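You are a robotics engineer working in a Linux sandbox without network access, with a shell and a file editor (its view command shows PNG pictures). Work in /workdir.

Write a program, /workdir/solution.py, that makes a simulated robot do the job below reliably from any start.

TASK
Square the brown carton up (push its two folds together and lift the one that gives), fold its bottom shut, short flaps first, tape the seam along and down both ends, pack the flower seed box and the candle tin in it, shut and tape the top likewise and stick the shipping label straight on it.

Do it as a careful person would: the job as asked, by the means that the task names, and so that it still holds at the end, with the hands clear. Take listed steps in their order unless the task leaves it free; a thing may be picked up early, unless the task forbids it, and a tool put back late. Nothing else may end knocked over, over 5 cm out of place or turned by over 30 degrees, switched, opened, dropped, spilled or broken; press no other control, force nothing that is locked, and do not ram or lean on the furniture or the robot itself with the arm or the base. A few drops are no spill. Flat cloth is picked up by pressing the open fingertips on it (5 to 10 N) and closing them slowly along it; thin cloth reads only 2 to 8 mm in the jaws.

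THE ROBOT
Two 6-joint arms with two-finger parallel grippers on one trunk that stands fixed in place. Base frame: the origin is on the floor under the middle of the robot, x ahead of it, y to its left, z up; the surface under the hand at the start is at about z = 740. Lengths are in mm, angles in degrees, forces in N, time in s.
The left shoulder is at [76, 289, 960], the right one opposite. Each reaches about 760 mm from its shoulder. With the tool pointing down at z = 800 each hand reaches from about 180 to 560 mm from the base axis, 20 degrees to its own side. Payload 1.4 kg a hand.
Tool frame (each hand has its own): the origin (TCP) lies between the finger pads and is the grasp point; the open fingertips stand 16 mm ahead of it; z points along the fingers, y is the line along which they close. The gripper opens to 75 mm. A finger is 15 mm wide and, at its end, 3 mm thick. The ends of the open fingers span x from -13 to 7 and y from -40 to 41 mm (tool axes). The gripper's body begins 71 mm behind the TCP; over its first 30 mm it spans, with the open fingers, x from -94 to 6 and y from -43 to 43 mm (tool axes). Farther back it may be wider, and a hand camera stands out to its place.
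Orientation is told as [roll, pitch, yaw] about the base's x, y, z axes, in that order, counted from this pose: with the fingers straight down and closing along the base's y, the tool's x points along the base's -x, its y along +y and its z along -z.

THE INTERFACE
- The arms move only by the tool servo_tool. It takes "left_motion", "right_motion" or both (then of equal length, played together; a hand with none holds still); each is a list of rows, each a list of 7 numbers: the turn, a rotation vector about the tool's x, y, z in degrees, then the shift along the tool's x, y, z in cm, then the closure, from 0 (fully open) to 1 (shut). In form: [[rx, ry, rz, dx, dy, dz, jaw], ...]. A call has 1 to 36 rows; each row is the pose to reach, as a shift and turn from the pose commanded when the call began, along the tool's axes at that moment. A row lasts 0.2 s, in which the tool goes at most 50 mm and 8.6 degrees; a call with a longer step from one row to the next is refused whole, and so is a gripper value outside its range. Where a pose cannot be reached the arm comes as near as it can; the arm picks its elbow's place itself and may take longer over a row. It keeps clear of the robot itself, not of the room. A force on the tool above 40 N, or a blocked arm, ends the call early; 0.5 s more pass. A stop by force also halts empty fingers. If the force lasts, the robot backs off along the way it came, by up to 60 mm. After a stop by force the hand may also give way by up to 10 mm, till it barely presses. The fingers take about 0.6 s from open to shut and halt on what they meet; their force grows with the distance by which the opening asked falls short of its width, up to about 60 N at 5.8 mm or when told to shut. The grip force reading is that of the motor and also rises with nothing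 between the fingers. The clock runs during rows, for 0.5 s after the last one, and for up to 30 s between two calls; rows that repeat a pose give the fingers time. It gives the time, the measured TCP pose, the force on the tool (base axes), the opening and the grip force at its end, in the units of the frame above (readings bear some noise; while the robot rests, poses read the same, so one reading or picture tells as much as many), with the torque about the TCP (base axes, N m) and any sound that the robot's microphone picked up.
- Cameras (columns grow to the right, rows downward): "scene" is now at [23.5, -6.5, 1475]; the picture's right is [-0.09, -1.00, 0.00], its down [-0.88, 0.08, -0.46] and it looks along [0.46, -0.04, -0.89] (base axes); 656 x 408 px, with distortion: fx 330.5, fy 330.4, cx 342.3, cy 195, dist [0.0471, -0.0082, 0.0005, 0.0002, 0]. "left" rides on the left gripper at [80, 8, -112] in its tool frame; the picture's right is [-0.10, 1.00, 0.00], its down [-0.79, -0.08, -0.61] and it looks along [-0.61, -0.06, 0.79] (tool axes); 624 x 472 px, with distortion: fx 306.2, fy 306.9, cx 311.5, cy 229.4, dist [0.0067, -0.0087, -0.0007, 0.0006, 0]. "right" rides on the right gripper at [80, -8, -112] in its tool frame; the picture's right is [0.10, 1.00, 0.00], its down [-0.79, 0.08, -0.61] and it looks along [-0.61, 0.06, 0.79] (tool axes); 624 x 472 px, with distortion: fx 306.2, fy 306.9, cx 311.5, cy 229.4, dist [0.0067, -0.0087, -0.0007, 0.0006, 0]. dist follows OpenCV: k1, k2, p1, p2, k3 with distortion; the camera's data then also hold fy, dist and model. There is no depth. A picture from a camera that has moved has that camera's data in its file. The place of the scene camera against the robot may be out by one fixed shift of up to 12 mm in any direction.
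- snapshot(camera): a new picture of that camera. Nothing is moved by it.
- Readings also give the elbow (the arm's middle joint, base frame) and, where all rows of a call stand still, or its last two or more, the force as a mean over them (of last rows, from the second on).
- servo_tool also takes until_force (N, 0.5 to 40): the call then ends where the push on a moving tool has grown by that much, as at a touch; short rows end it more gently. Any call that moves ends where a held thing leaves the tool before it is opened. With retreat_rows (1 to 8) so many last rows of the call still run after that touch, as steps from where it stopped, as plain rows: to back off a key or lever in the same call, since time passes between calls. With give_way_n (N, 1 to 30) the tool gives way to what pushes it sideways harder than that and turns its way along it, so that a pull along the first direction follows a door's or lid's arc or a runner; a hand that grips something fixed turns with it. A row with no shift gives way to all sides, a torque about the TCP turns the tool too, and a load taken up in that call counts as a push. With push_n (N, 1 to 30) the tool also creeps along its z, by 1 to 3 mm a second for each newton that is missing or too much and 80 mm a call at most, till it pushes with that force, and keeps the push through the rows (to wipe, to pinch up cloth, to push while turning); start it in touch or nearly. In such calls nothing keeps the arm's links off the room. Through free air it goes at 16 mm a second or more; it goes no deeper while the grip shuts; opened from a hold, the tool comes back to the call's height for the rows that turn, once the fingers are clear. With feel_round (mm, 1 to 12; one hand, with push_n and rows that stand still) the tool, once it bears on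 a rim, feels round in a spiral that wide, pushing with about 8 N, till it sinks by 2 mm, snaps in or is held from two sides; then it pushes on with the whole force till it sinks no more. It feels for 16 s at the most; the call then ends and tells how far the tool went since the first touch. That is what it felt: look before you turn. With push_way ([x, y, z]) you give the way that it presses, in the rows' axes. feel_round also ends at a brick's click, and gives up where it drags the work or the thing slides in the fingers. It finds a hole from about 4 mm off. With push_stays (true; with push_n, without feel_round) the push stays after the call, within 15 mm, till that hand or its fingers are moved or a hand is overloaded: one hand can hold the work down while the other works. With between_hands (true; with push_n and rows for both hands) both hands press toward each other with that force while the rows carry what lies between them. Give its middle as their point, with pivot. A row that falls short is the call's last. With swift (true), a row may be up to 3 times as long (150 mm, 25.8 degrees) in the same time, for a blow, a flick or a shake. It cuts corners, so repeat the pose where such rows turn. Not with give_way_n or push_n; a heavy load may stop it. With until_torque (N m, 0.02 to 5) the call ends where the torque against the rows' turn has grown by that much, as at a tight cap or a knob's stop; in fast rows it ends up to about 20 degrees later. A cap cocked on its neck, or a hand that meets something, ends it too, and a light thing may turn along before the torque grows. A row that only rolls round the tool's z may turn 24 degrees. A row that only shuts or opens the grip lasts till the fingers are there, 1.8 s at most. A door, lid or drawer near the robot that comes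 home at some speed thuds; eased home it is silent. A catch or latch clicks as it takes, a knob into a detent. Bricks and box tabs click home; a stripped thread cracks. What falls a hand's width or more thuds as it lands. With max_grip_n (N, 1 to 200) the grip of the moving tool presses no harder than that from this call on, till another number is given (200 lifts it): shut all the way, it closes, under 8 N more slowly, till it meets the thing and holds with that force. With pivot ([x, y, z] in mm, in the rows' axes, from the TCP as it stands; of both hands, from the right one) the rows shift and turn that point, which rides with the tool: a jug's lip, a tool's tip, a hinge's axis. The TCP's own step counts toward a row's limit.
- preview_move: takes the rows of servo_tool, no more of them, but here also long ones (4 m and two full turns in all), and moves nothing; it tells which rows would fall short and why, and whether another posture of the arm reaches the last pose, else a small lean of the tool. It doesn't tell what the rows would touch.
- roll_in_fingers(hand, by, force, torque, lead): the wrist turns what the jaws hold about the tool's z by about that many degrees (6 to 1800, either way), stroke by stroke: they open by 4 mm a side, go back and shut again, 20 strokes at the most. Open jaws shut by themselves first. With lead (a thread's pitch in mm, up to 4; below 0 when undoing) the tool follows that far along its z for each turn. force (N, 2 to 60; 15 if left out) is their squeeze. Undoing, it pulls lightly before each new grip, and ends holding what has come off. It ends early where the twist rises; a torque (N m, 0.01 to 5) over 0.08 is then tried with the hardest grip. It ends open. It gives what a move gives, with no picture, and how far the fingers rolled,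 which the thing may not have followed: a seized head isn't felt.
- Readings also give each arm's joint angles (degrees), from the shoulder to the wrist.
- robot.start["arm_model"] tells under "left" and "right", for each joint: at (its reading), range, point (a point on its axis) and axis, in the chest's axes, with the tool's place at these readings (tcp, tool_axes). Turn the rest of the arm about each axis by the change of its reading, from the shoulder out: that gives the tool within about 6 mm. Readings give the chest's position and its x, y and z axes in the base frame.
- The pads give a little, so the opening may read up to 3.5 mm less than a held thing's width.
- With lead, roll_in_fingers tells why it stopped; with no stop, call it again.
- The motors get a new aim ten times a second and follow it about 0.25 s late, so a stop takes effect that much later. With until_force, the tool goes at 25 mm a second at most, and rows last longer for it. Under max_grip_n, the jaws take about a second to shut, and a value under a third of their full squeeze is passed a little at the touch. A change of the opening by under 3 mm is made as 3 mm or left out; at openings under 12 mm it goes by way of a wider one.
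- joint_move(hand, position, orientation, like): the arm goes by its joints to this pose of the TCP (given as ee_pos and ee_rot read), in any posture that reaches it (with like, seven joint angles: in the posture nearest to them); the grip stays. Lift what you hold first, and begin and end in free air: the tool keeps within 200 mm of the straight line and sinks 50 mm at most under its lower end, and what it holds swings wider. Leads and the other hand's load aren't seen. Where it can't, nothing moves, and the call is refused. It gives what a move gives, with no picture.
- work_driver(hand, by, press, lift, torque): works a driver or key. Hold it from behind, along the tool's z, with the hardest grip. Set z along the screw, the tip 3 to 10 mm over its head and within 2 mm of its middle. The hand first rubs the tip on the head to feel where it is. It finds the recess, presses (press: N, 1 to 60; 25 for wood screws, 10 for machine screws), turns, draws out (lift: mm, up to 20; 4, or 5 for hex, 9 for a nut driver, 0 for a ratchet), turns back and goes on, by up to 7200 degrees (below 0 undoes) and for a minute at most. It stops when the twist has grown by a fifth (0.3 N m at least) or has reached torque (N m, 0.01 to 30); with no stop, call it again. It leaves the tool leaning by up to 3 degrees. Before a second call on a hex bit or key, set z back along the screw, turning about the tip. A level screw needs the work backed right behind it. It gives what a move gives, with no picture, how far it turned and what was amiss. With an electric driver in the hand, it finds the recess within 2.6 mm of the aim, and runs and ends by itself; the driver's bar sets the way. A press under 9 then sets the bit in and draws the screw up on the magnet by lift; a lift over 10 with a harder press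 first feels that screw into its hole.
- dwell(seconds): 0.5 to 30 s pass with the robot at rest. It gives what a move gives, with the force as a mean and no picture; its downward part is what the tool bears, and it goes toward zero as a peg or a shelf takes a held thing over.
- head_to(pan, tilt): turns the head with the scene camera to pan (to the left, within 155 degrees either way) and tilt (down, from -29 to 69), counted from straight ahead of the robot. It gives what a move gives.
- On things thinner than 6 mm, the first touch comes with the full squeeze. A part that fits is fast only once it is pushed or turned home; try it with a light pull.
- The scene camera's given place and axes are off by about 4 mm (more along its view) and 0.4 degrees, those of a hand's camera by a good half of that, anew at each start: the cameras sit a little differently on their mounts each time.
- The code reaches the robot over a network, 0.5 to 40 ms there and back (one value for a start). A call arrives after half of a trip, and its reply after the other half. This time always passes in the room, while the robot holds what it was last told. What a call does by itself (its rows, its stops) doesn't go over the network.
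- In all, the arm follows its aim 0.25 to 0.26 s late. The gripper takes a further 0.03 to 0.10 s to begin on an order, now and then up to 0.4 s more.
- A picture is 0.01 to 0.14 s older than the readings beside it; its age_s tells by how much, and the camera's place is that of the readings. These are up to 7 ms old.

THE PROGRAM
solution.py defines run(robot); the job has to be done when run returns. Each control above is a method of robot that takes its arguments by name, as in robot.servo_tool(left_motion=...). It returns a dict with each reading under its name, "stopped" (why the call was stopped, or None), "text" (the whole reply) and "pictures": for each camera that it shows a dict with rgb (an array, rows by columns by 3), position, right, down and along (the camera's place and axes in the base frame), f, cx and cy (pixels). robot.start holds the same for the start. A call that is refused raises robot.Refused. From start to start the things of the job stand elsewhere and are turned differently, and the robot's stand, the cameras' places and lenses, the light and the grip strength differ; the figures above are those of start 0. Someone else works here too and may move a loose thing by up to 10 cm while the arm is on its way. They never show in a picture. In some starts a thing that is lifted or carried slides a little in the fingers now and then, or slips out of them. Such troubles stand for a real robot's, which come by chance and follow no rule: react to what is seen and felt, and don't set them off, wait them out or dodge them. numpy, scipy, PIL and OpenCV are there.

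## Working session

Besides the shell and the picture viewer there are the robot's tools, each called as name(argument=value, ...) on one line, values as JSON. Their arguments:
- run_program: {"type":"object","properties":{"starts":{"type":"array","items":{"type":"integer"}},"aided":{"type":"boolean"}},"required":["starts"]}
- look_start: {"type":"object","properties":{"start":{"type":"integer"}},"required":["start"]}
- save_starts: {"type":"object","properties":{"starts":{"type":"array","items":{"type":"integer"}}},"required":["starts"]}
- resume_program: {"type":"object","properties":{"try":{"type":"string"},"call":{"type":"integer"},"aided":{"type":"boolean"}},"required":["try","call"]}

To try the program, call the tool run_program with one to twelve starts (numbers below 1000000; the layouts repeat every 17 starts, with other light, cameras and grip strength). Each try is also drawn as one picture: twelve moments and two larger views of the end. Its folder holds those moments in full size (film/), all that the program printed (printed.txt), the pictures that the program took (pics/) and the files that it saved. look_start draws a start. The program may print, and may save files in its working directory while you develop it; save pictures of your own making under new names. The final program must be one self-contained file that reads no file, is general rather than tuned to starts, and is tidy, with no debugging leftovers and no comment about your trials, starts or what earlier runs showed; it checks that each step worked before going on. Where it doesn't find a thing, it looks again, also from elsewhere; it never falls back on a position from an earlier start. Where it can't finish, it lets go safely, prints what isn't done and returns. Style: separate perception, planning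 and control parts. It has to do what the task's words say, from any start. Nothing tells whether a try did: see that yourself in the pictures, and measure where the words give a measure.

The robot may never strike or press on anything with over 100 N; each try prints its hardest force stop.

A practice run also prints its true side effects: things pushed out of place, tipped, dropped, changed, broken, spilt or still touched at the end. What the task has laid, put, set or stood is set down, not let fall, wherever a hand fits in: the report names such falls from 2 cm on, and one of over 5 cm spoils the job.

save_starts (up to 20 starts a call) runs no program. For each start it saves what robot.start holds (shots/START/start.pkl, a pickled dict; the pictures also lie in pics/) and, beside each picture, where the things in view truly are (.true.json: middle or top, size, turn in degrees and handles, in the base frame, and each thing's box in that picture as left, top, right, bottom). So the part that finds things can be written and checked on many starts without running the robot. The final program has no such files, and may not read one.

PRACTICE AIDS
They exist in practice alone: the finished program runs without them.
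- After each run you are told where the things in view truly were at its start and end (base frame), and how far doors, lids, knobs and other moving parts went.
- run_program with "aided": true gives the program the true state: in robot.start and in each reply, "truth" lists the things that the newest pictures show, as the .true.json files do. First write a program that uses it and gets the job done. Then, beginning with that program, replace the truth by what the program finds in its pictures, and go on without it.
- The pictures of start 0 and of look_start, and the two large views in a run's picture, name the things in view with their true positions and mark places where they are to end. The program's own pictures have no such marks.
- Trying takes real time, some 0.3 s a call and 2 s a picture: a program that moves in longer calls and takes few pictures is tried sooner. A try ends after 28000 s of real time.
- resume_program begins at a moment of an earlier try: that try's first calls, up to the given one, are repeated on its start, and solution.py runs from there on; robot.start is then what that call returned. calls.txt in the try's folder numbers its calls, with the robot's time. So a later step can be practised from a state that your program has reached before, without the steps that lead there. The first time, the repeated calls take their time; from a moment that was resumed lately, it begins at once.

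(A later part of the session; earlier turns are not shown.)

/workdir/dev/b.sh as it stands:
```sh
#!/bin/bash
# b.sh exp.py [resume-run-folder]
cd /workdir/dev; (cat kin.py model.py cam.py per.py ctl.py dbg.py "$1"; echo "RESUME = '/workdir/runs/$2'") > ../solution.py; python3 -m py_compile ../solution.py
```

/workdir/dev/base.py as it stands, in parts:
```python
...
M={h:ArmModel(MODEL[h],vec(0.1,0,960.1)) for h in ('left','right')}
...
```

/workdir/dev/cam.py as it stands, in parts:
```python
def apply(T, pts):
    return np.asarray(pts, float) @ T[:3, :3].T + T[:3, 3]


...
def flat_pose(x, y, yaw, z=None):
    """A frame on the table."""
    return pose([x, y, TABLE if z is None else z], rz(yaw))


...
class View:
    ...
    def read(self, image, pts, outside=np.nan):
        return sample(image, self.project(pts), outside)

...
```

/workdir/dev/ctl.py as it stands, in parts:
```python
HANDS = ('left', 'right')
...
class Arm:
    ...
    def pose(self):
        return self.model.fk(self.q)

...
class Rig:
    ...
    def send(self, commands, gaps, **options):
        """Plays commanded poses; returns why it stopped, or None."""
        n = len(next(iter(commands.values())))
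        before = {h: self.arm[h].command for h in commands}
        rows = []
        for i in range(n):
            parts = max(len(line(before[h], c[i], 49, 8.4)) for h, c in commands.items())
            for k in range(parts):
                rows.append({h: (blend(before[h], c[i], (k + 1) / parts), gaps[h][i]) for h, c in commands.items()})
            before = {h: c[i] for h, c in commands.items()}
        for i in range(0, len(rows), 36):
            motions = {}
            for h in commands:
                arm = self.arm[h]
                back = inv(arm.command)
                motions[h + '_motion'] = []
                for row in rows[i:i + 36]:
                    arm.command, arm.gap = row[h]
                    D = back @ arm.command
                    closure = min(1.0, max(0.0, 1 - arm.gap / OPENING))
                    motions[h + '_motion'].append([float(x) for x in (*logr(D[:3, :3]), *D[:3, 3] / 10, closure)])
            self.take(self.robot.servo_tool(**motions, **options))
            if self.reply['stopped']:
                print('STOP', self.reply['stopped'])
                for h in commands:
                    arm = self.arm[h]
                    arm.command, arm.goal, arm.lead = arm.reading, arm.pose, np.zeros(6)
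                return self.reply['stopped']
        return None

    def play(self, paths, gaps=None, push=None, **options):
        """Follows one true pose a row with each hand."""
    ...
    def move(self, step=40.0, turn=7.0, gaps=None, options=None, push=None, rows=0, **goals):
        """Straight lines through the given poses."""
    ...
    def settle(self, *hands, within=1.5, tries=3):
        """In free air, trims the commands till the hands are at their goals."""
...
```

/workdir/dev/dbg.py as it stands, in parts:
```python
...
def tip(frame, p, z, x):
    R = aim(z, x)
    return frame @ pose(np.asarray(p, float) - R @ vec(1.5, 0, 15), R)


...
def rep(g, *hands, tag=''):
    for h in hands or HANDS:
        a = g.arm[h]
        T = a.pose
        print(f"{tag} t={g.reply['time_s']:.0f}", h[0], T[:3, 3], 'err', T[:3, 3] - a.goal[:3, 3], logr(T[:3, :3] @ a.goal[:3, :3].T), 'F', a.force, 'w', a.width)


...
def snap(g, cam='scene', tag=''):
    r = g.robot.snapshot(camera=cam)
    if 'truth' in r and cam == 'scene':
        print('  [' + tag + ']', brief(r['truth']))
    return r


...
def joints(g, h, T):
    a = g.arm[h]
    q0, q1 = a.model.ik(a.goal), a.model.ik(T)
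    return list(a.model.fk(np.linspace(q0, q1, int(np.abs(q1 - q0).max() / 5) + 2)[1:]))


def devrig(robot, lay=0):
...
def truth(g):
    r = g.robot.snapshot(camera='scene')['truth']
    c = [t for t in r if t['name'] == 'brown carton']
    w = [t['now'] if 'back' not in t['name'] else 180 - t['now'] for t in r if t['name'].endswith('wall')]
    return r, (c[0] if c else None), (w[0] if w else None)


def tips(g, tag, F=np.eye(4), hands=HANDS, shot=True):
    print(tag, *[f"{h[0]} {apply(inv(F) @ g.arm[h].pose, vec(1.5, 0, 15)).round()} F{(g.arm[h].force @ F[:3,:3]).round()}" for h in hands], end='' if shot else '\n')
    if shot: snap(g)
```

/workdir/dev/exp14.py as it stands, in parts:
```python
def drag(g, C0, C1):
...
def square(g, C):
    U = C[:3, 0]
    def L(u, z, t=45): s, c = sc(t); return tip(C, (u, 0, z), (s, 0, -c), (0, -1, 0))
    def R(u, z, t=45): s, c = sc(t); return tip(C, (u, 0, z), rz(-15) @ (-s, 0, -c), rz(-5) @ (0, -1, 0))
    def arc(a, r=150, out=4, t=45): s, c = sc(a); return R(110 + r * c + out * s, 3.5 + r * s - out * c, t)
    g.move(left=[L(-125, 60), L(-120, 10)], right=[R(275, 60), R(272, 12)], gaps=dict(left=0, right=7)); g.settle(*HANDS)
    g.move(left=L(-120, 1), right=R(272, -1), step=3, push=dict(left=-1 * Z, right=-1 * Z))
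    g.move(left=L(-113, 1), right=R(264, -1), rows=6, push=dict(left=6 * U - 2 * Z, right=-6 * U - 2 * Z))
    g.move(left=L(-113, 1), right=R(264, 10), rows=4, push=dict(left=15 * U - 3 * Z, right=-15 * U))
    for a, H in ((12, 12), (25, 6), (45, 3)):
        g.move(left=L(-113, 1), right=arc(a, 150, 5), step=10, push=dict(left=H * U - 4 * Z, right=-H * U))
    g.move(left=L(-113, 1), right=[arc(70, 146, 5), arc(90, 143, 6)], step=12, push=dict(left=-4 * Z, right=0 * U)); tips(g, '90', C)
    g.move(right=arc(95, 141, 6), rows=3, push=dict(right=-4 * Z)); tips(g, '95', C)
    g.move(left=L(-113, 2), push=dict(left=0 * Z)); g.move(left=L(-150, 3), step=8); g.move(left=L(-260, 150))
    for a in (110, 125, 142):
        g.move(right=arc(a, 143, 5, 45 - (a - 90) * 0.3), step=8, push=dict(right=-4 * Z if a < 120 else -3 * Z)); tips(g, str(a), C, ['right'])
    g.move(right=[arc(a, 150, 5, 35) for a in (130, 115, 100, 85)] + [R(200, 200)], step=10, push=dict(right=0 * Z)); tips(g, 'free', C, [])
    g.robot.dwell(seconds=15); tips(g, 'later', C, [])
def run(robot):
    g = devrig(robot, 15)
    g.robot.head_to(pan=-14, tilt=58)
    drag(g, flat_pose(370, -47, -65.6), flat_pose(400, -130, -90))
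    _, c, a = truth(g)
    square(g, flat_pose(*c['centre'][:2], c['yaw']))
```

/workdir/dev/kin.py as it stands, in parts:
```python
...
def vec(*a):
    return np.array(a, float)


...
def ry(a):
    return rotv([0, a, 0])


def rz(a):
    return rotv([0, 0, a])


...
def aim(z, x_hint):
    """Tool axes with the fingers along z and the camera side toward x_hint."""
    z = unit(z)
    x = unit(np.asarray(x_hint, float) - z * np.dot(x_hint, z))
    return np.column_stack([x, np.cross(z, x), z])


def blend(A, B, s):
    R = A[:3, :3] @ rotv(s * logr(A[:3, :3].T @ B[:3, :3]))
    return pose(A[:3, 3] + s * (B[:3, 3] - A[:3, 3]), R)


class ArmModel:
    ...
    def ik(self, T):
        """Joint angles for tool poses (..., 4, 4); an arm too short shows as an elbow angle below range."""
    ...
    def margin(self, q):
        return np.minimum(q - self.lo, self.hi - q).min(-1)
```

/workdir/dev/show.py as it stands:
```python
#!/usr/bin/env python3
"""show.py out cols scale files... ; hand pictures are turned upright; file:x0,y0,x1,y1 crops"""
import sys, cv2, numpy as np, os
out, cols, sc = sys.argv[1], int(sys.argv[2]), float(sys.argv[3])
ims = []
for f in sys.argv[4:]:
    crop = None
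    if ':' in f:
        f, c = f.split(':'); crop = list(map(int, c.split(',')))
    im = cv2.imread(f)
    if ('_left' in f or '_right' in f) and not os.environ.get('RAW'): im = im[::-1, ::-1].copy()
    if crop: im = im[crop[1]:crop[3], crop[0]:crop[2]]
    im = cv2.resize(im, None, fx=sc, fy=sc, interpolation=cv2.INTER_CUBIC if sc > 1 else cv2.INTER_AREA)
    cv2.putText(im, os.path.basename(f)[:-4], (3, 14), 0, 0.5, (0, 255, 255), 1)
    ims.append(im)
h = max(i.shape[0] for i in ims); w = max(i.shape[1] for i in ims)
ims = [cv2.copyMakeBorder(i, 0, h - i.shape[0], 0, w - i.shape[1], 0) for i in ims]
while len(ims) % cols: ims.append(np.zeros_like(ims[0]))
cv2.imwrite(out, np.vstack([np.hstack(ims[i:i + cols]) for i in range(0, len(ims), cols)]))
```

```bash
cd /workdir
cat > tmp/sc1.py <<'E'
exec(open('/workdir/dev/base.py').read())
X,Y,Z=np.eye(3)
def sc(a): return math.sin(math.radians(a)), math.cos(math.radians(a))
def clamp(h,c,half,gam,phi,side):
    s=1 if h=='left' else -1
    a,b=sc(gam)
    R=ry(phi)@aim((a,-s*b,0),(side*b,side*s*a,0))
    return pose(np.asarray(c)+vec(0,s*half,0)-R@vec(1.5,0,15),R)
for half,z in ((113,870),(78,885)):
  for xc,yc in ((400,-130),(440,-170),(390,-170),(400,-60)):
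    print('half',half,xc,yc)
    for gam in (30,40,50):
        out=[]
        for side in (1,-1):
            for h in HANDS:
                ph=np.arange(-20,160,2)
                q=M[h].ik(np.array([clamp(h,(xc,yc,z-(40 if p<50 else 0)),half,gam,p,side) for p in ph]))
                ok=ph[M[h].margin(q)>5]
                out.append(f"{'in' if side>0 else 'out'} {h[0]} {ok.min() if len(ok) else '-'}..{ok.max() if len(ok) else '-'}")
        print('   g',gam,' | '.join(out))
E
python3 tmp/sc1.py
```

```text
half 113 400 -130
   g 30 in l 28..150 | in r 12..102 | out l 26..46 | out r 6..110
   g 40 in l 24..134 | in r 22..108 | out l 26..46 | out r 12..112
   g 50 in l 20..124 | in r 26..110 | out l 24..44 | out r 18..112
half 113 440 -170
   g 30 in l 20..142 | in r -..- | out l 14..42 | out r 14..92
   g 40 in l 16..124 | in r 14..98 | out l 16..44 | out r 6..100
   g 50 in l 14..112 | in r 20..100 | out l 16..42 | out r 12..102
half 113 390 -170
   g 30 in l 26..158 | in r -..- | out l 26..38 | out r 14..100
   g 40 in l 22..140 | in r 94..102 | out l 24..38 | out r 6..106
   g 50 in l 16..126 | in r 22..106 | out l 22..36 | out r 12..110
half 113 400 -60
   g 30 in l 32..138 | in r 26..118 | out l 26..146 | out r 16..124
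   g 40 in l 30..130 | in r 28..116 | out l 28..138 | out r 20..122
   g 50 in l 26..122 | in r 30..116 | out l 28..130 | out r 24..120
half 78 400 -130
   g 30 in l 24..156 | in r 18..108 | out l 20..40 | out r 10..114
   g 40 in l 18..136 | in r 24..110 | out l 20..40 | out r 16..116
   g 50 in l 14..122 | in r 30..110 | out l 20..38 | out r 20..114
half 78 440 -170
   g 30 in l 14..148 | in r 10..96 | out l 8..38 | out r 4..100
   g 40 in l 10..124 | in r 16..100 | out l 10..38 | out r 8..104
   g 50 in l 8..110 | in r 20..102 | out l 10..36 | out r 14..104
half 78 390 -170
   g 30 in l 20..158 | in r -..- | out l 18..34 | out r 10..106
   g 40 in l 16..138 | in r 20..106 | out l 18..34 | out r 10..110
   g 50 in l 10..122 | in r 32..108 | out l 16..32 | out r 16..112
half 78 400 -60
   g 30 in l 28..142 | in r 28..122 | out l 24..152 | out r 18..130
   g 40 in l 24..132 | in r 28..120 | out l 24..140 | out r 22..126
   g 50 in l 22..122 | in r 28..116 | out l 24..130 | out r 24..122
```

```bash
cd /workdir/dev; python3 - <<'E'
s=open('exp14.py').read()
s=s[:s.index('def run(')]
s=s.replace("""    for a in (110, 125, 142):""","""    for a in (110, 125, 137):""")
s=s.replace("""    g.move(right=[arc(a, 150, 5, 35) for a in (130, 115, 100, 85)] + [R(200, 200)], step=10, push=dict(right=0 * Z)); tips(g, 'free', C, [])
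    g.robot.dwell(seconds=15); tips(g, 'later', C, [])
""","""    g.robot.dwell(seconds=15)
    g.move(right=[arc(a, 143, 5, 35) for a in (130, 115, 100, 90)], step=10, push=dict(right=-1 * Z))
    g.move(right=[arc(80, 170, 5, 35), R(200, 200)], step=10, push=dict(right=0 * Z)); tips(g, 'free', C, [])
""")
s+='''
def roll(g, K, half, high, long, to, grip=(0, 0), F=6):
    """K: frame on the table under the middle, x away from the robot; high, long: half sizes."""
    a, b = sc(30)
    def at(th, out, up, K):
        s, c = sc(th)
        B = K @ pose((0, 0, long * s + high * c + up), ry(th))
        p = vec(grip[0], 0, grip[1])
        R = ry(28) @ aim((a, -b, 0), (b, a, 0))
        return dict(left=B @ pose(p + (half + out) * Y - R @ vec(1.5, 0, 16), R),
                    right=tip(np.eye(4), apply(B, p - (half + out) * Y), (0.35, 0.7, -0.6), -X))
    V = K[:3, 1]
    A, B = at(0, 40, 70, K), at(0, 12, 0, K)
    g.play({h: joints(g, h, A[h]) for h in HANDS}, gaps=dict(left=60, right=0))
    g.move(**B); g.settle(*HANDS); tips(g, 'near', K)
    g.move(**at(0, 0, 0, K), rows=3); g.move(**at(0, 0, 0, K), rows=4, push=dict(left=-F * V, right=F * V)); tips(g, 'held', K)
    g.move(**at(0, 0, 15, K), rows=3); tips(g, 'up', K)
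    way = [at(90 * s, 0, 15, blend(K, to, s)) for s in np.linspace(0, 1, 21)[1:]]
    V = to[:3, 1]
    g.play({h: [w[h] for w in way] for h in HANDS}, push=dict(left=-F * V, right=F * V)); tips(g, 'turned', to)
    g.move(**at(90, 0, -2, to), rows=4); tips(g, 'down', to)
    g.move(**at(90, 0, 0, to), rows=4, push=dict(left=0 * V, right=0 * V)); g.move(**at(90, 30, 0, to), step=10); tips(g, 'free', to)
'''
open('lib1.py','w').write(s)
open('exp16.py','w').write(s+'''
def run(robot):
    g = devrig(robot, 15)
    g.robot.head_to(pan=-14, tilt=58)
    drag(g, flat_pose(370, -47, -65.6), flat_pose(400, -140, -94))
    _, c, a = truth(g)
    square(g, flat_pose(*c['centre'][:2], c['yaw']))
    _, c, a = truth(g)
    roll(g, flat_pose(*c['centre'][:2], c['yaw'] + 90), 113, 77, 127, flat_pose(410, -140, 0), (0, 15))
''')
E
./b.sh exp16.py
```

```text
(no output)
```

run_program(starts=[15], aided=true)

```text
start 15: the program ran to its end; ended at 76 s after 56 calls; force stops 1, the hardest at 40 N; side effects: wo carton back top is still touched; picture: runs/026_start15/film.png
truly, at the start (base frame, mm): brown carton middle [369.0, -47.0, 742.0], turned -66.0 degrees; flower seed box middle [374.0, 279.0, 760.0], turned -20.0 degrees; brown carton inside top [329.0, -65.0, 818.0], turned -66.0 degrees; candle tin middle [447.0, 159.0, 761.0], turned -176.0 degrees; shipping label middle [537.0, 191.0, 815.0], turned -100.0 degrees; brown carton left bottom flap middle [277.0, -50.0, 748.0], turned to 0.0 degrees (shut 90.0, open 0.0); brown carton front bottom flap middle [288.0, -84.0, 742.0], turned to 0.0 degrees (shut 90.0, open 0.0); brown carton left wall middle [355.0, -15.0, 748.0], turned to 2.0 degrees (shut 90.0, open 0.0); brown carton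 left top flap middle [432.0, 20.0, 748.0], turned to 0.0 degrees (shut 90.0, open 0.0); brown carton back bottom flap middle [350.0, -220.0, 751.0], turned to 0.0 degrees (shut 90.0, open 0.0); brown carton front top flap middle [450.0, -10.0, 742.0], turned to 0.0 degrees (shut 90.0, open 0.0); brown carton back wall middle [431.0, -183.0, 751.0], turned to 178.0 degrees (shut 90.0, open 0.0); brown carton back top flap middle [512.0, -147.0, 751.0], turned to 0.0 degrees (shut 90.0, open 0.0); spare tape roll middle [385.0, 405.0, 764.0], turned -90.0 degrees; label feeder middle [563.0, 186.0, 777.0], turned -100.0 degrees; spare printer roll middle [605.0, 375.0, 780.0], turned -90.0 degrees
truly, at the end (base frame, mm): brown carton middle [380.0, 3.0, 742.0], turned -74.0 degrees; flower seed box middle [374.0, 279.0, 760.0], turned -20.0 degrees; brown carton inside top [337.0, -9.0, 818.0], turned -74.0 degrees; candle tin middle [446.0, 163.0, 761.0], turned -174.0 degrees; shipping label middle [537.0, 191.0, 815.0], turned -100.0 degrees; brown carton back wall middle [408.0, -99.0, 852.0], turned to 134.6 degrees (shut 90.0, open 0.0); brown carton back top flap middle [494.0, -75.0, 852.0], turned to 0.2 degrees (shut 90.0, open 0.0); brown carton left top flap middle [446.0, 82.0, 798.0], turned to 0.2 degrees (shut 90.0, open 0.0); brown carton left wall middle [364.0, 59.0, 799.0], turned to 45.4 degrees (shut 90.0, open 0.0); brown carton front top flap middle [465.0, 26.0, 742.0], turned to 0.9 degrees (shut 90.0, open 0.0); brown carton right wall middle [424.0, -155.0, 796.0], turned to 45.4 degrees (shut 90.0, open 0.0); brown carton right bottom flap middle [342.0, -178.0, 796.0], turned to -0.0 degrees (shut 90.0, open 0.0); brown carton back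 bottom flap middle [322.0, -123.0, 852.0], turned to 0.1 degrees (shut 90.0, open 0.0); brown carton left bottom flap middle [282.0, 36.0, 799.0], turned to -0.0 degrees (shut 90.0, open 0.0); brown carton right top flap middle [506.0, -133.0, 796.0], turned to -0.0 degrees (shut 90.0, open 0.0); brown carton front bottom flap middle [294.0, -21.0, 742.0], turned to 1.0 degrees (shut 90.0, open 0.0)
truly, parts that move: brown carton left bottom flap turns from 90 (shut) to 0 (open) degrees: 0 at the start, 0 to 0 on the way, -0 at the end; brown carton front bottom flap turns from 90 (shut) to 0 (open) degrees: 0 at the start, 0 to 1 on the way, 1 at the end; brown carton left wall turns from 90 (shut) to 0 (open) degrees: 2 at the start, 2 to 134.4 on the way, 45.4 at the end; brown carton left top flap turns from 90 (shut) to 0 (open) degrees: 0 at the start, 0 to 0.2 on the way, 0.2 at the end; brown carton back bottom flap turns from 90 (shut) to 0 (open) degrees: 0 at the start, 0 to 0.1 on the way, 0.1 at the end; brown carton front top flap turns from 90 (shut) to 0 (open) degrees: 0 at the start, 0 to 0.9 on the way, 0.9 at the end; brown carton back wall turns from 90 (shut) to 0 (open) degrees: 178 at the start, 45.6 to 178 on the way, 134.6 at the end; brown carton back top flap turns from 90 (shut) to 0 (open) degrees: 0 at the start, 0 to 0.2 on the way, 0.2 at the end
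on l [-55.   0.  10.] F[-3. -0. 11.] r [198.  -7.   8.] F[-0.  0.  8.]  [] Lw=2 carton [369, -47, 742] y-66 t0;
there l [-65.  -5.  10.] F[-4. -2.  9.] r [194.   4.   9.] F[-1.  1.  1.]  [] Lw=2 carton [403, -126, 742] y-85 t0;
off l [-50.  -0.  61.] F[-0. -1. -1.] r [198.   1.  62.] F[ 0.  1. -0.]  [] Lw=2 carton [406, -129, 742] y-87 t0;
STOP stopped in row 5 (right hand): the force on the tool passed its limit at 40 N (the readings are from after the stop); the commanded pose is now the measured one
90 l [-115.    2.    1.] F[-2. -0.  3.] r [213.   8. 111.] F[ 2. -1.  1.]  [] Lw=44 carton [408, -128, 744] y-87 t1;
95 l [-115.    2.    1.] F[-0.  1.  2.] r [103.   7. 153.] F[1. 1. 4.]  [] Lw=92 carton [406, -128, 743] y-87 t1;
110 r [ 62.   4. 147.] F[1. 2. 4.]  [] Lw=107 carton [402, -125, 742] y-87 t0;
125 r [ 24.  -5. 130.] F[0. 0. 3.]  [] Lw=122 carton [402, -125, 742] y-87 t0;
137 r [  0.  -7. 112.] F[-0. -0.  3.]  [] Lw=134 carton [402, -125, 742] y-87 t0;
free  [] Lw=89 carton [402, -125, 742] y-87 t0;
near l [  1. 126.  94.] F[ 0.  0. -1.] r [  -0. -125.   91.] F[ 0. -1. -1.]  [] Lw=90 carton [402, -125, 742] y-87 t0;
held l [  7. 120.  96.] F[-1. 10.  2.] r [   3. -114.   95.] F[ 0. -9.  0.]  [] Lw=91 carton [408, -126, 742] y-88 t0;
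up l [  4. 122.  99.] F[ 1.  8. -1.] r [   2. -112.  110.] F[-1. -8.  0.]  [] Lw=86 carton [403, -122, 750] y-88 t4;
turned l [ 12.  90. 165.] F[-3. -0.  1.] r [  3. -86. 156.] F[-1.  1.  0.]  [] Lw=70 carton [389, -80, 742] y-82 t0;
down l [ 13.  86. 158.] F[ 2. -2.  2.] r [  3. -85. 140.] F[-1. -1.  1.]  [] Lw=65 carton [389, -73, 742] y-82 t0;
free l [ 13. 138. 133.] F[ 2. -1.  0.] r [  13. -136.  132.] F[-0.  0.  0.]  [] Lw=45 carton [380, 3, 742] y-74 t0;
```

```bash
cd /workdir; cat runs/026_start15/calls.txt | tr '\n' ';' | sed 's/servo_tool/sv/g; s/snapshot/SN/g'; python3 dev/show.py tmp/a.png 4 1.2 $(ls runs/026_start15/pics/*_scene.png | tail -6 | head -4 | sed 's/$/:130,70,480,330/')
```

```text
1 1.3 s head_to;2 3.6 s sv;3 4.3 s sv;4 5.1 s sv;5 6.4 s sv;6 6.5 s SN;7 9.2 s sv;8 9.3 s SN;9 10.2 s sv;10 11.2 s sv;11 11.2 s SN;12 11.2 s SN;13 13.4 s sv;14 14.2 s sv;15 15.7 s sv;16 17.4 s sv;17 18.8 s sv;18 19.9 s sv;19 21.3 s sv;20 23.0 s sv;21 24.5 s sv;22 24.5 s SN;23 25.6 s sv;24 25.7 s SN;25 26.4 s sv;26 28.0 s sv;27 29.5 s sv;28 31.1 s sv;29 31.1 s SN;30 32.7 s sv;31 32.7 s SN;32 34.0 s sv;33 34.1 s SN;34 49.6 s dwell;35 52.8 s sv;36 55.5 s sv;37 55.6 s SN;38 55.6 s SN;39 60.6 s sv;40 61.5 s sv;41 62.3 s sv;42 63.0 s sv;43 63.8 s sv;44 63.8 s SN;45 64.9 s sv;46 66.3 s sv;47 66.3 s SN;48 67.5 s sv;49 67.5 s SN;50 72.1 s sv;51 72.1 s SN;52 73.5 s sv;53 73.5 s SN;54 74.9 s sv;55 76.2 s sv;56 76.3 s SN;
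```

View /workdir/tmp/a.png

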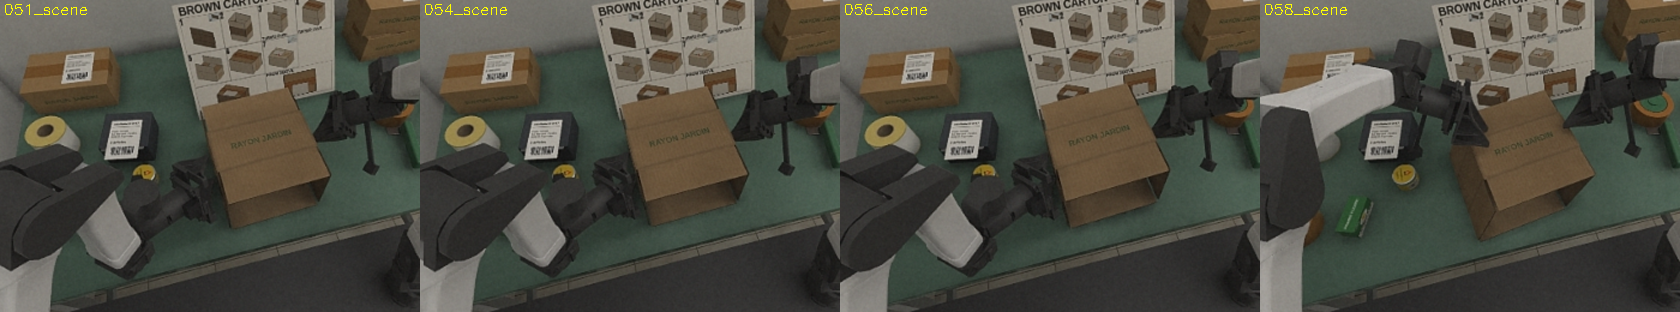

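```bash
cd /workdir/dev; cat lib1.py > exp17.py; cat >> exp17.py <<'E'
def run(robot):
    g = devrig(robot, 15)
    K = flat_pose(402, -125, 3); half, high, long, F = 113, 77, 127, 5
    a, b = sc(30)
    def at(th, out, up):
        s, c = sc(th)
        B = K @ pose((0, 0, long * s + high * c + up), ry(th))
        p = vec(0, 0, 15)
        R = ry(28) @ aim((a, -b, 0), (b, a, 0))
        return dict(left=B @ pose(p + (half + out) * Y - R @ vec(-12, 0, 16), R),
                    right=tip(np.eye(4), apply(B, p - (half + out) * Y), (0.35, 0.7, -0.6), -X))
    V = K[:3, 1]
    g.move(**at(0, 0, 0), rows=3); g.move(**at(0, 0, 0), rows=4, push=dict(left=-F * V, right=F * V)); tips(g, 'held', K); rep(g, 'left'); snap(g, 'left'); snap(g, 'right')
    g.move(**at(0, 0, 15), rows=3); tips(g, 'up', K); rep(g, 'left')
    for th in (10, 20, 35, 50):
        g.move(**at(th, 0, 15), rows=3); tips(g, str(th), K); rep(g, 'left'); snap(g, 'left')
E
./b.sh exp17.py 026_start15
```

```text
(no output)
```

resume_program(try="runs/026_start15", call=44, aided=true)

```text
start 15: the program ran to its end; ended at 73 s after 19 calls; force stops 1, the hardest at 40 N; side effects: none; picture: runs/027_start15/film.png
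truly, at the start (base frame, mm): brown carton middle [369.0, -47.0, 742.0], turned -66.0 degrees; flower seed box middle [374.0, 279.0, 760.0], turned -20.0 degrees; brown carton inside top [329.0, -65.0, 818.0], turned -66.0 degrees; candle tin middle [447.0, 159.0, 761.0], turned -176.0 degrees; shipping label middle [537.0, 191.0, 815.0], turned -100.0 degrees; brown carton left bottom flap middle [277.0, -50.0, 748.0], turned to 0.0 degrees (shut 90.0, open 0.0); brown carton front bottom flap middle [288.0, -84.0, 742.0], turned to 0.0 degrees (shut 90.0, open 0.0); brown carton left wall middle [355.0, -15.0, 748.0], turned to 2.0 degrees (shut 90.0, open 0.0); brown carton left top flap middle [432.0, 20.0, 748.0], turned to 0.0 degrees (shut 90.0, open 0.0); brown carton back bottom flap middle [350.0, -220.0, 751.0], turned to 0.0 degrees (shut 90.0, open 0.0); brown carton front top flap middle [450.0, -10.0, 742.0], turned to 0.0 degrees (shut 90.0, open 0.0); brown carton back wall middle [431.0, -183.0, 751.0], turned to 178.0 degrees (shut 90.0, open 0.0); brown carton back top flap middle [512.0, -147.0, 751.0], turned to 0.0 degrees (shut 90.0, open 0.0); spare tape roll middle [385.0, 405.0, 764.0], turned -90.0 degrees; label feeder middle [563.0, 186.0, 777.0], turned -100.0 degrees; spare printer roll middle [605.0, 375.0, 780.0], turned -90.0 degrees
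truly, at the end (base frame, mm): brown carton middle [395.0, -77.0, 742.0], turned -84.0 degrees; flower seed box middle [374.0, 279.0, 760.0], turned -20.0 degrees; candle tin middle [447.0, 159.0, 761.0], turned -176.0 degrees; brown carton back wall middle [398.0, -113.0, 891.0], turned to 104.0 degrees (shut 90.0, open 0.0); brown carton left wall middle [385.0, 16.0, 817.0], turned to 76.0 degrees (shut 90.0, open 0.0); brown carton right wall middle [407.0, -207.0, 816.0], turned to 76.0 degrees (shut 90.0, open 0.0); brown carton back top flap middle [486.0, -105.0, 891.0], turned to 0.1 degrees (shut 90.0, open 0.0); brown carton left top flap middle [470.0, 24.0, 817.0], turned to -0.0 degrees (shut 90.0, open 0.0); brown carton back bottom flap middle [310.0, -122.0, 891.0], turned to 0.1 degrees (shut 90.0, open 0.0); brown carton right bottom flap middle [323.0, -215.0, 816.0], turned to -0.0 degrees (shut 90.0, open 0.0); brown carton left bottom flap middle [301.0, 8.0, 817.0], turned to -0.0 degrees (shut 90.0, open 0.0); brown carton right top flap middle [492.0, -198.0, 816.0], turned to -0.0 degrees (shut 90.0, open 0.0); brown carton front top flap middle [483.0, -69.0, 742.0], turned to 0.2 degrees (shut 90.0, open 0.0); brown carton front bottom flap middle [306.0, -86.0, 742.0], turned to 0.7 degrees (shut 90.0, open 0.0); label feeder middle [563.0, 186.0, 777.0], turned -100.0 degrees; leaflet middle [709.0, -204.0, 873.0], turned -88.0 degrees
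truly, parts that move: brown carton left bottom flap turns from 90 (shut) to 0 (open) degrees: 0 at the start, 0 to 0 on the way, -0 at the end; brown carton front bottom flap turns from 90 (shut) to 0 (open) degrees: 0 at the start, 0 to 0.7 on the way, 0.7 at the end; brown carton left wall turns from 90 (shut) to 0 (open) degrees: 2 at the start, 2 to 134.4 on the way, 76 at the end; brown carton left top flap turns from 90 (shut) to 0 (open) degrees: 0 at the start, 0 to 0 on the way, -0 at the end; brown carton back bottom flap turns from 90 (shut) to 0 (open) degrees: 0 at the start, 0 to 0.1 on the way, 0.1 at the end; brown carton front top flap turns from 90 (shut) to 0 (open) degrees: 0 at the start, 0 to 0.3 on the way, 0.2 at the end; brown carton back wall turns from 90 (shut) to 0 (open) degrees: 178 at the start, 45.6 to 178 on the way, 104 at the end; brown carton back top flap turns from 90 (shut) to 0 (open) degrees: 0 at the start, 0 to 0.1 on the way, 0.1 at the end
held l [ 15. 123.  89.] F[-0.  8.  1.] r [   0. -111.   96.] F[-0. -7.  0.]  [] Lw=92 carton [408, -124, 742] y-90 t0;
 t=66 l [401.5  10.5 833.1] err [4.3 2.7 2.3] [-0.2 -1.1  0.7] F [-0.6  8.2  1.3] w 60.1
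up l [ 12. 127.  93.] F[ 1.  5. -2.] r [  -1. -108.  110.] F[-1. -6. -0.]  [] Lw=88 carton [402, -119, 750] y-90 t3;
 t=68 l [398.6  13.7 837.4] err [ 1.5  5.9 -8.4] [1.2 0.5 0.9] F [ 0.8  5.5 -2. ] w 60.1
10 l [ 13. 123. 117.] F[-1.  6. -1.] r [   5. -110.  132.] F[ 0. -6.  1.]  [] Lw=81 carton [410, -122, 759] y-89 t9;
 t=69 l [401.2  10.2 863. ] err [ 1.6  2.3 -3.2] [ 0.8 -0.3  0.7] F [-0.8  5.7 -0.9] w 60.1
20 l [ 11. 118. 137.] F[ 0.  5. -0.] r [   7. -108.  151.] F[ 0. -5.  1.]  [] Lw=70 carton [406, -113, 769] y-86 t15;
 t=70 l [400.4   5.3 884. ] err [-1.4 -2.7  0.8] [ 0.1 -0.6 -0.9] F [ 0.2  4.7 -0.3] w 60.1
35 l [  9. 107. 163.] F[-0.  2. -1.] r [   4. -100.  170.] F[-0. -3.  0.]  [] Lw=56 carton [398, -94, 780] y-84 t21;
 t=71 l [401.1  -5.2 910.7] err [ -3.6 -13.4   9.7] [-2.  -1.5 -2.8] F [-0.3  2.3 -0.6] w 60.1
50 l [ 10. 102. 175.] F[-2.  0. -0.] r [  4. -94. 181.] F[-0.  1. -1.]  [] Lw=76 carton [395, -77, 742] y-84 t0;
 t=72 l [404.   -9.7 923. ] err [ -3.  -18.   13.9] [-2.8 -2.1 -3.1] F [-1.8  0.4 -0.1] w 60.1
```

```bash
cd /workdir; ls runs/027_start15/pics/*.png | xargs -n1 basename | tr '\n' ' '; python3 dev/show.py tmp/a.png 4 0.65 $(ls runs/027_start15/pics/*_left.png | tail -5 | head -4) $(ls runs/027_start15/pics/*_scene.png | tail -6 | sed -n '1p;3p;4p;5p')
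```

```text
054_scene.png 057_scene.png 058_left.png 059_right.png 061_scene.png 063_scene.png 064_left.png 066_scene.png 067_left.png 069_scene.png 070_left.png 072_scene.png 073_left.png 
```

View /workdir/tmp/a.png

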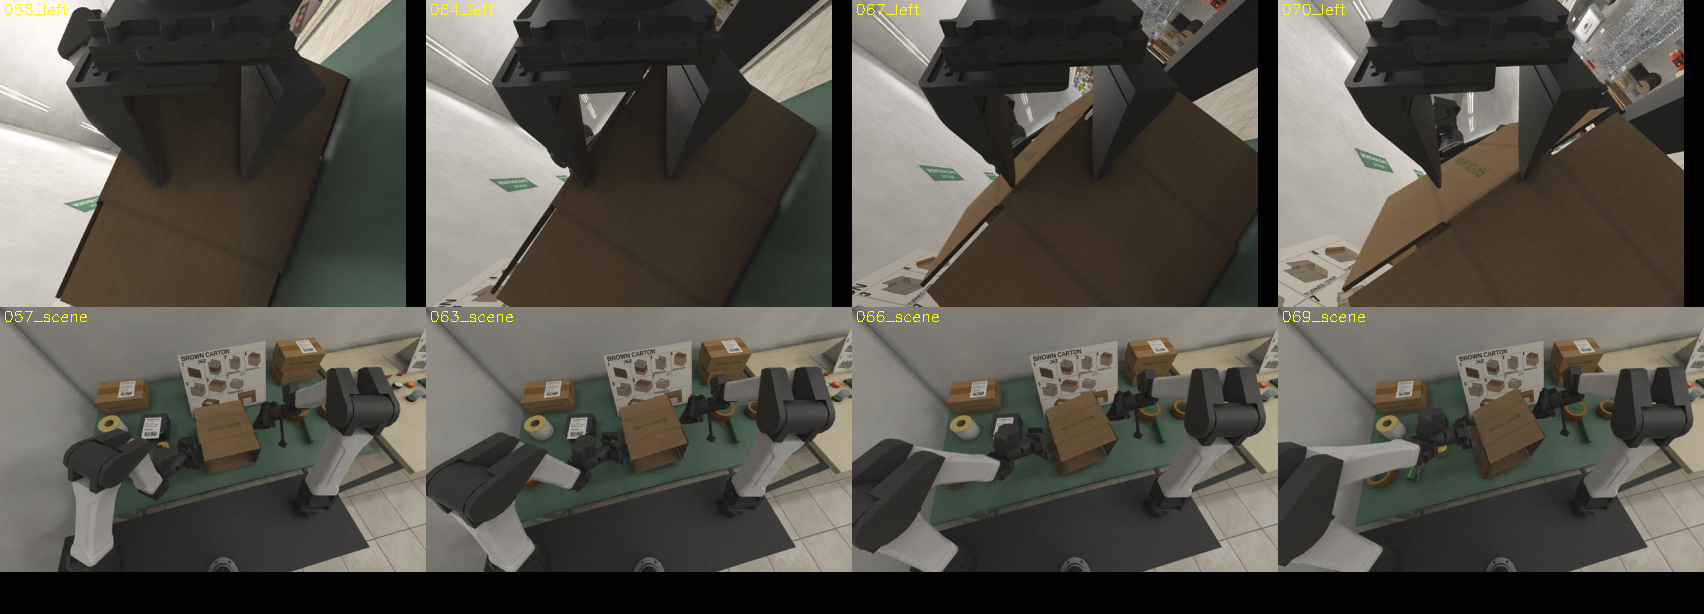

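```bash
cd /workdir/dev; cat lib1.py > exp17.py; cat >> exp17.py <<'E'
def run(robot):
    g = devrig(robot, 15)
    K = flat_pose(402, -125, 3); half, high, long, F = 113, 77, 127, 6
    a, b = sc(30)
    def at(th, out, up):
        s, c = sc(th)
        B = K @ pose((0, 0, long * s + high * c + up), ry(th))
        p = vec(0, 0, 5)
        R = ry(14) @ aim((a, b, 0), (-b, a, 0))
        return dict(right=B @ pose(p - (half + out) * Y - R @ vec(6, 0, 15), R),
                    left=tip(np.eye(4), apply(B, p + (half + out) * Y), (0.25, -0.75, -0.6), -X))
    V = K[:3, 1]
    A, B = at(0, 40, 70), at(0, 12, 0)
    g.play({h: joints(g, h, A[h]) for h in HANDS}, gaps=dict(left=0, right=60))
    g.move(**B); g.settle(*HANDS); tips(g, 'near', K)
    g.move(**at(0, 0, 0), rows=3); g.move(**at(0, 0, 0), rows=4, push=dict(left=-F * V, right=F * V)); tips(g, 'held', K); snap(g, 'right')
    g.move(**at(0, 0, 25), rows=3); tips(g, 'up', K)
    robot.dwell(seconds=3); tips(g, 'later', K)
    for th in (10, 20, 35, 50, 70, 90):
        g.move(**at(th, 0, 15), rows=3); tips(g, str(th), K); snap(g, 'right')
E
./b.sh exp17.py 026_start15
```

```text
(no output)
```

resume_program(try="runs/026_start15", call=38, aided=true)

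```text
start 15: the program ran to its end; ended at 76 s after 32 calls; force stops 1, the hardest at 40 N; side effects: wo carton back is still touched; wo carton right bottom is still touched; wo carton front bottom is still touched; picture: runs/028_start15/film.png
truly, at the start (base frame, mm): brown carton middle [369.0, -47.0, 742.0], turned -66.0 degrees; flower seed box middle [374.0, 279.0, 760.0], turned -20.0 degrees; brown carton inside top [329.0, -65.0, 818.0], turned -66.0 degrees; candle tin middle [447.0, 159.0, 761.0], turned -176.0 degrees; shipping label middle [537.0, 191.0, 815.0], turned -100.0 degrees; brown carton left bottom flap middle [277.0, -50.0, 748.0], turned to 0.0 degrees (shut 90.0, open 0.0); brown carton front bottom flap middle [288.0, -84.0, 742.0], turned to 0.0 degrees (shut 90.0, open 0.0); brown carton left wall middle [355.0, -15.0, 748.0], turned to 2.0 degrees (shut 90.0, open 0.0); brown carton left top flap middle [432.0, 20.0, 748.0], turned to 0.0 degrees (shut 90.0, open 0.0); brown carton back bottom flap middle [350.0, -220.0, 751.0], turned to 0.0 degrees (shut 90.0, open 0.0); brown carton front top flap middle [450.0, -10.0, 742.0], turned to 0.0 degrees (shut 90.0, open 0.0); brown carton back wall middle [431.0, -183.0, 751.0], turned to 178.0 degrees (shut 90.0, open 0.0); brown carton back top flap middle [512.0, -147.0, 751.0], turned to 0.0 degrees (shut 90.0, open 0.0); spare tape roll middle [385.0, 405.0, 764.0], turned -90.0 degrees; label feeder middle [563.0, 186.0, 777.0], turned -100.0 degrees; spare printer roll middle [605.0, 375.0, 780.0], turned -90.0 degrees
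truly, at the end (base frame, mm): brown carton middle [432.0, -151.0, 825.0], turned -82.0 degrees; flower seed box middle [374.0, 279.0, 760.0], turned -20.0 degrees; brown carton inside top [380.0, -99.0, 875.0], turned -82.0 degrees; candle tin middle [447.0, 159.0, 761.0], turned -176.0 degrees; shipping label middle [537.0, 191.0, 815.0], turned -100.0 degrees; brown carton back wall middle [420.0, -62.0, 949.0], turned to 104.0 degrees (shut 90.0, open 0.0); brown carton back bottom flap middle [332.0, -74.0, 949.0], turned to 0.0 degrees (shut 90.0, open 0.0); brown carton right wall middle [436.0, -179.0, 972.0], turned to 76.0 degrees (shut 90.0, open 0.0); brown carton right bottom flap middle [352.0, -190.0, 972.0], turned to -0.4 degrees (shut 90.0, open 0.0); brown carton back top flap middle [508.0, -50.0, 949.0], turned to 0.0 degrees (shut 90.0, open 0.0); brown carton left wall middle [416.0, -34.0, 802.0], turned to 76.0 degrees (shut 90.0, open 0.0); brown carton front bottom flap middle [344.0, -163.0, 825.0], turned to 0.3 degrees (shut 90.0, open 0.0); brown carton left bottom flap middle [332.0, -45.0, 802.0], turned to 0.0 degrees (shut 90.0, open 0.0); brown carton right top flap middle [520.0, -167.0, 972.0], turned to 0.0 degrees (shut 90.0, open 0.0); brown carton left top flap middle [500.0, -23.0, 802.0], turned to 0.0 degrees (shut 90.0, open 0.0); brown carton front top flap middle [520.0, -139.0, 825.0], turned to 0.8 degrees (shut 90.0, open 0.0)
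truly, parts that move: brown carton left bottom flap turns from 90 (shut) to 0 (open) degrees: 0 at the start, 0 to 0 on the way, 0 at the end; brown carton front bottom flap turns from 90 (shut) to 0 (open) degrees: 0 at the start, 0 to 0.3 on the way, 0.3 at the end; brown carton left wall turns from 90 (shut) to 0 (open) degrees: 2 at the start, 2 to 134.4 on the way, 76 at the end; brown carton left top flap turns from 90 (shut) to 0 (open) degrees: 0 at the start, 0 to 0 on the way, 0 at the end; brown carton back bottom flap turns from 90 (shut) to 0 (open) degrees: 0 at the start, 0 to 0 on the way, 0 at the end; brown carton front top flap turns from 90 (shut) to 0 (open) degrees: 0 at the start, 0 to 0.8 on the way, 0.8 at the end; brown carton back wall turns from 90 (shut) to 0 (open) degrees: 178 at the start, 45.6 to 178 on the way, 104 at the end; brown carton back top flap turns from 90 (shut) to 0 (open) degrees: 0 at the start, 0 to 0 on the way, 0 at the end
near l [  0. 124.  81.] F[-2.  1.  0.] r [   6. -128.   80.] F[ 1. -1.  0.]  [] Lw=89 carton [402, -125, 742] y-87 t0;
held l [  3. 119.  76.] F[-1. 11.  2.] r [   4. -112.   85.] F[-0. -9.  0.]  [] Lw=88 carton [405, -120, 743] y-86 t1;
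up l [ -1. 120.  95.] F[ 0.  8. -1.] r [   5. -111.  108.] F[ 0. -8. -2.]  [] Lw=86 carton [402, -118, 764] y-85 t2;
later l [ -1. 120.  95.] F[ 0.  8. -1.] r [   5. -111.  108.] F[ 0. -8. -2.]  [] Lw=86 carton [402, -118, 764] y-85 t2;
10 l [ -1. 121. 105.] F[-1.  7. -1.] r [   6. -111.  123.] F[-1. -8. -1.]  [] Lw=86 carton [391, -120, 776] y-85 t9;
20 l [  0. 121. 122.] F[ 2.  9. -2.] r [   6. -111.  141.] F[-1. -9. -0.]  [] Lw=86 carton [377, -121, 796] y-86 t19;
35 l [ -1. 102. 165.] F[ 0.  0. -0.] r [  1. -97. 162.] F[ 0. -0. -1.]  [] Lw=58 carton [428, -132, 821] y-77 t38;
50 l [  2.  99. 175.] F[ 0. -0. -1.] r [  0. -97. 172.] F[-1.  0. -2.]  [] Lw=61 carton [427, -140, 830] y-77 t44;
70 l [  2.  97. 178.] F[-2.  2.  2.] r [  2. -98. 171.] F[-1.  1.  0.]  [] Lw=75 carton [431, -148, 827] y-82 t51;
90 l [  5.  94. 176.] F[-1.  5.  6.] r [   3. -102.  156.] F[-1. -5.  3.]  [] Lw=76 carton [432, -151, 825] y-82 t50;
```

```bash
cd /workdir; python3 dev/show.py tmp/a.png 4 0.65 $(ls runs/028_start15/pics/*_right.png | tail -7 | sed -n '1p;3p;4p;5p') $(ls runs/028_start15/pics/*_scene.png | tail -9 | sed -n '1p;5p;6p;7p')
```

```text
(no output)
```

View /workdir/tmp/a.png

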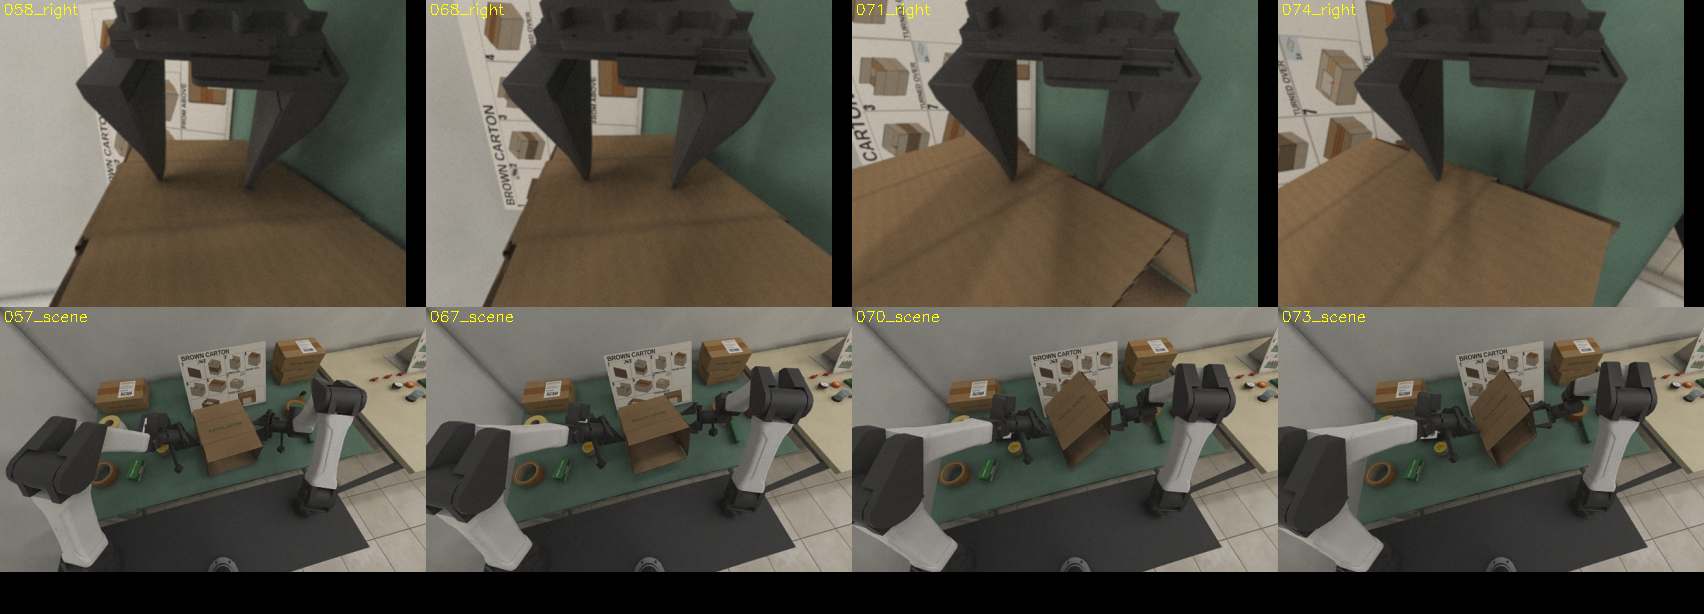

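```bash
cd /workdir
cat > tmp/sc2.py <<'E'
exec(open('/workdir/dev/base.py').read())
X,Y,Z=np.eye(3)
def way(xc,yc,az,side,p0,p1,yo=0,n=13,slide=-100):
    out=[]
    for s in np.linspace(0,1,n):
        B=pose((xc+127+slide*s,yc,740),ry(90*s))
        H=apply(B,(-178,yo,153))
        F=ry(p0+(p1-p0)*s)
        z=rz(az)@X
        R=F@aim(z,side*np.cross(Z,z))
        out.append(pose(H-56*F@X,R))
    return np.array(out)
for xc,yc in ((390,-130),(440,-170),(390,-190)):
  for h in HANDS:
    for side in (1,-1):
        o=[]
        for az in (-45,-30,-15,0,15,30,45):
            o.append('%d:'%az+'/'.join('%d'%M[h].margin(M[h].ik(way(xc,yc,az,side,p0,90))).min() for p0 in (0,15,30)))
        print(xc,yc,h[0],side,' '.join(o))
E
python3 tmp/sc2.py
```

```text
390 -130 l 1 -45:-30/-30/-30 -30:-52/-52/-52 -15:-75/-75/-75 0:-98/-98/-98 15:-119/-119/-119 30:-139/-139/-139 45:-156/-156/-156
390 -130 l -1 -45:-9/-9/-10 -30:-24/-24/-24 -15:-44/-44/-44 0:-66/-66/-66 15:-131/-89/-89 30:-113/-113/-113 45:-136/-136/-136
390 -130 r 1 -45:-169/-61/-61 -30:-177/-61/-58 -15:-48/-44/-36 0:-71/-26/-26 15:-92/-18/-18 30:-92/-37/-11 45:-71/-24/-5
390 -130 r -1 -45:-154/-62/-62 -30:-162/-50/-50 -15:-40/-40/-40 0:-31/-31/-31 15:-49/-24/-24 30:-72/-16/-16 45:-93/-34/-10
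440 -170 l 1 -45:-62/-62/-62 -30:-86/-86/-86 -15:-112/-112/-112 0:-136/-136/-136 15:-160/-160/-160 30:-292/-292/-292 45:-317/-317/-317
440 -170 l -1 -45:-36/-36/-36 -30:-56/-56/-56 -15:-78/-78/-78 0:-102/-102/-102 15:-127/-127/-127 30:-153/-153/-153 45:-300/-300/-300
440 -170 r 1 -45:-172/-63/-63 -30:-50/-50/-50 -15:-55/-41/-41 0:-72/-34/-34 15:-76/-28/-28 30:-63/-24/-24 45:-44/-20/-20
440 -170 r -1 -45:-156/-63/-63 -30:-53/-53/-53 -15:-45/-45/-45 0:-39/-39/-39 15:-55/-32/-32 30:-73/-28/-28 45:-76/-24/-24
390 -190 l 1 -45:-45/-45/-45 -30:-71/-71/-71 -15:-97/-97/-97 0:-123/-123/-123 15:-148/-148/-148 30:-253/-253/-253 45:-311/-311/-311
390 -190 l -1 -45:-19/-19/-19 -30:-39/-39/-39 -15:-62/-62/-62 0:-87/-87/-87 15:-113/-113/-113 30:-140/-140/-140 45:-178/-178/-178
390 -190 r 1 -45:-180/-59/-61 -30:-189/-60/-56 -15:-84/-31/-31 0:-158/-24/-24 15:-150/-19/-19 30:-101/-46/-16 45:-69/-14/-14
390 -190 r -1 -45:-165/-50/-50 -30:-172/-41/-41 -15:-36/-33/-33 0:-55/-28/-28 15:-85/-23/-23 30:-164/-19/-19 45:-151/-18/-17
```

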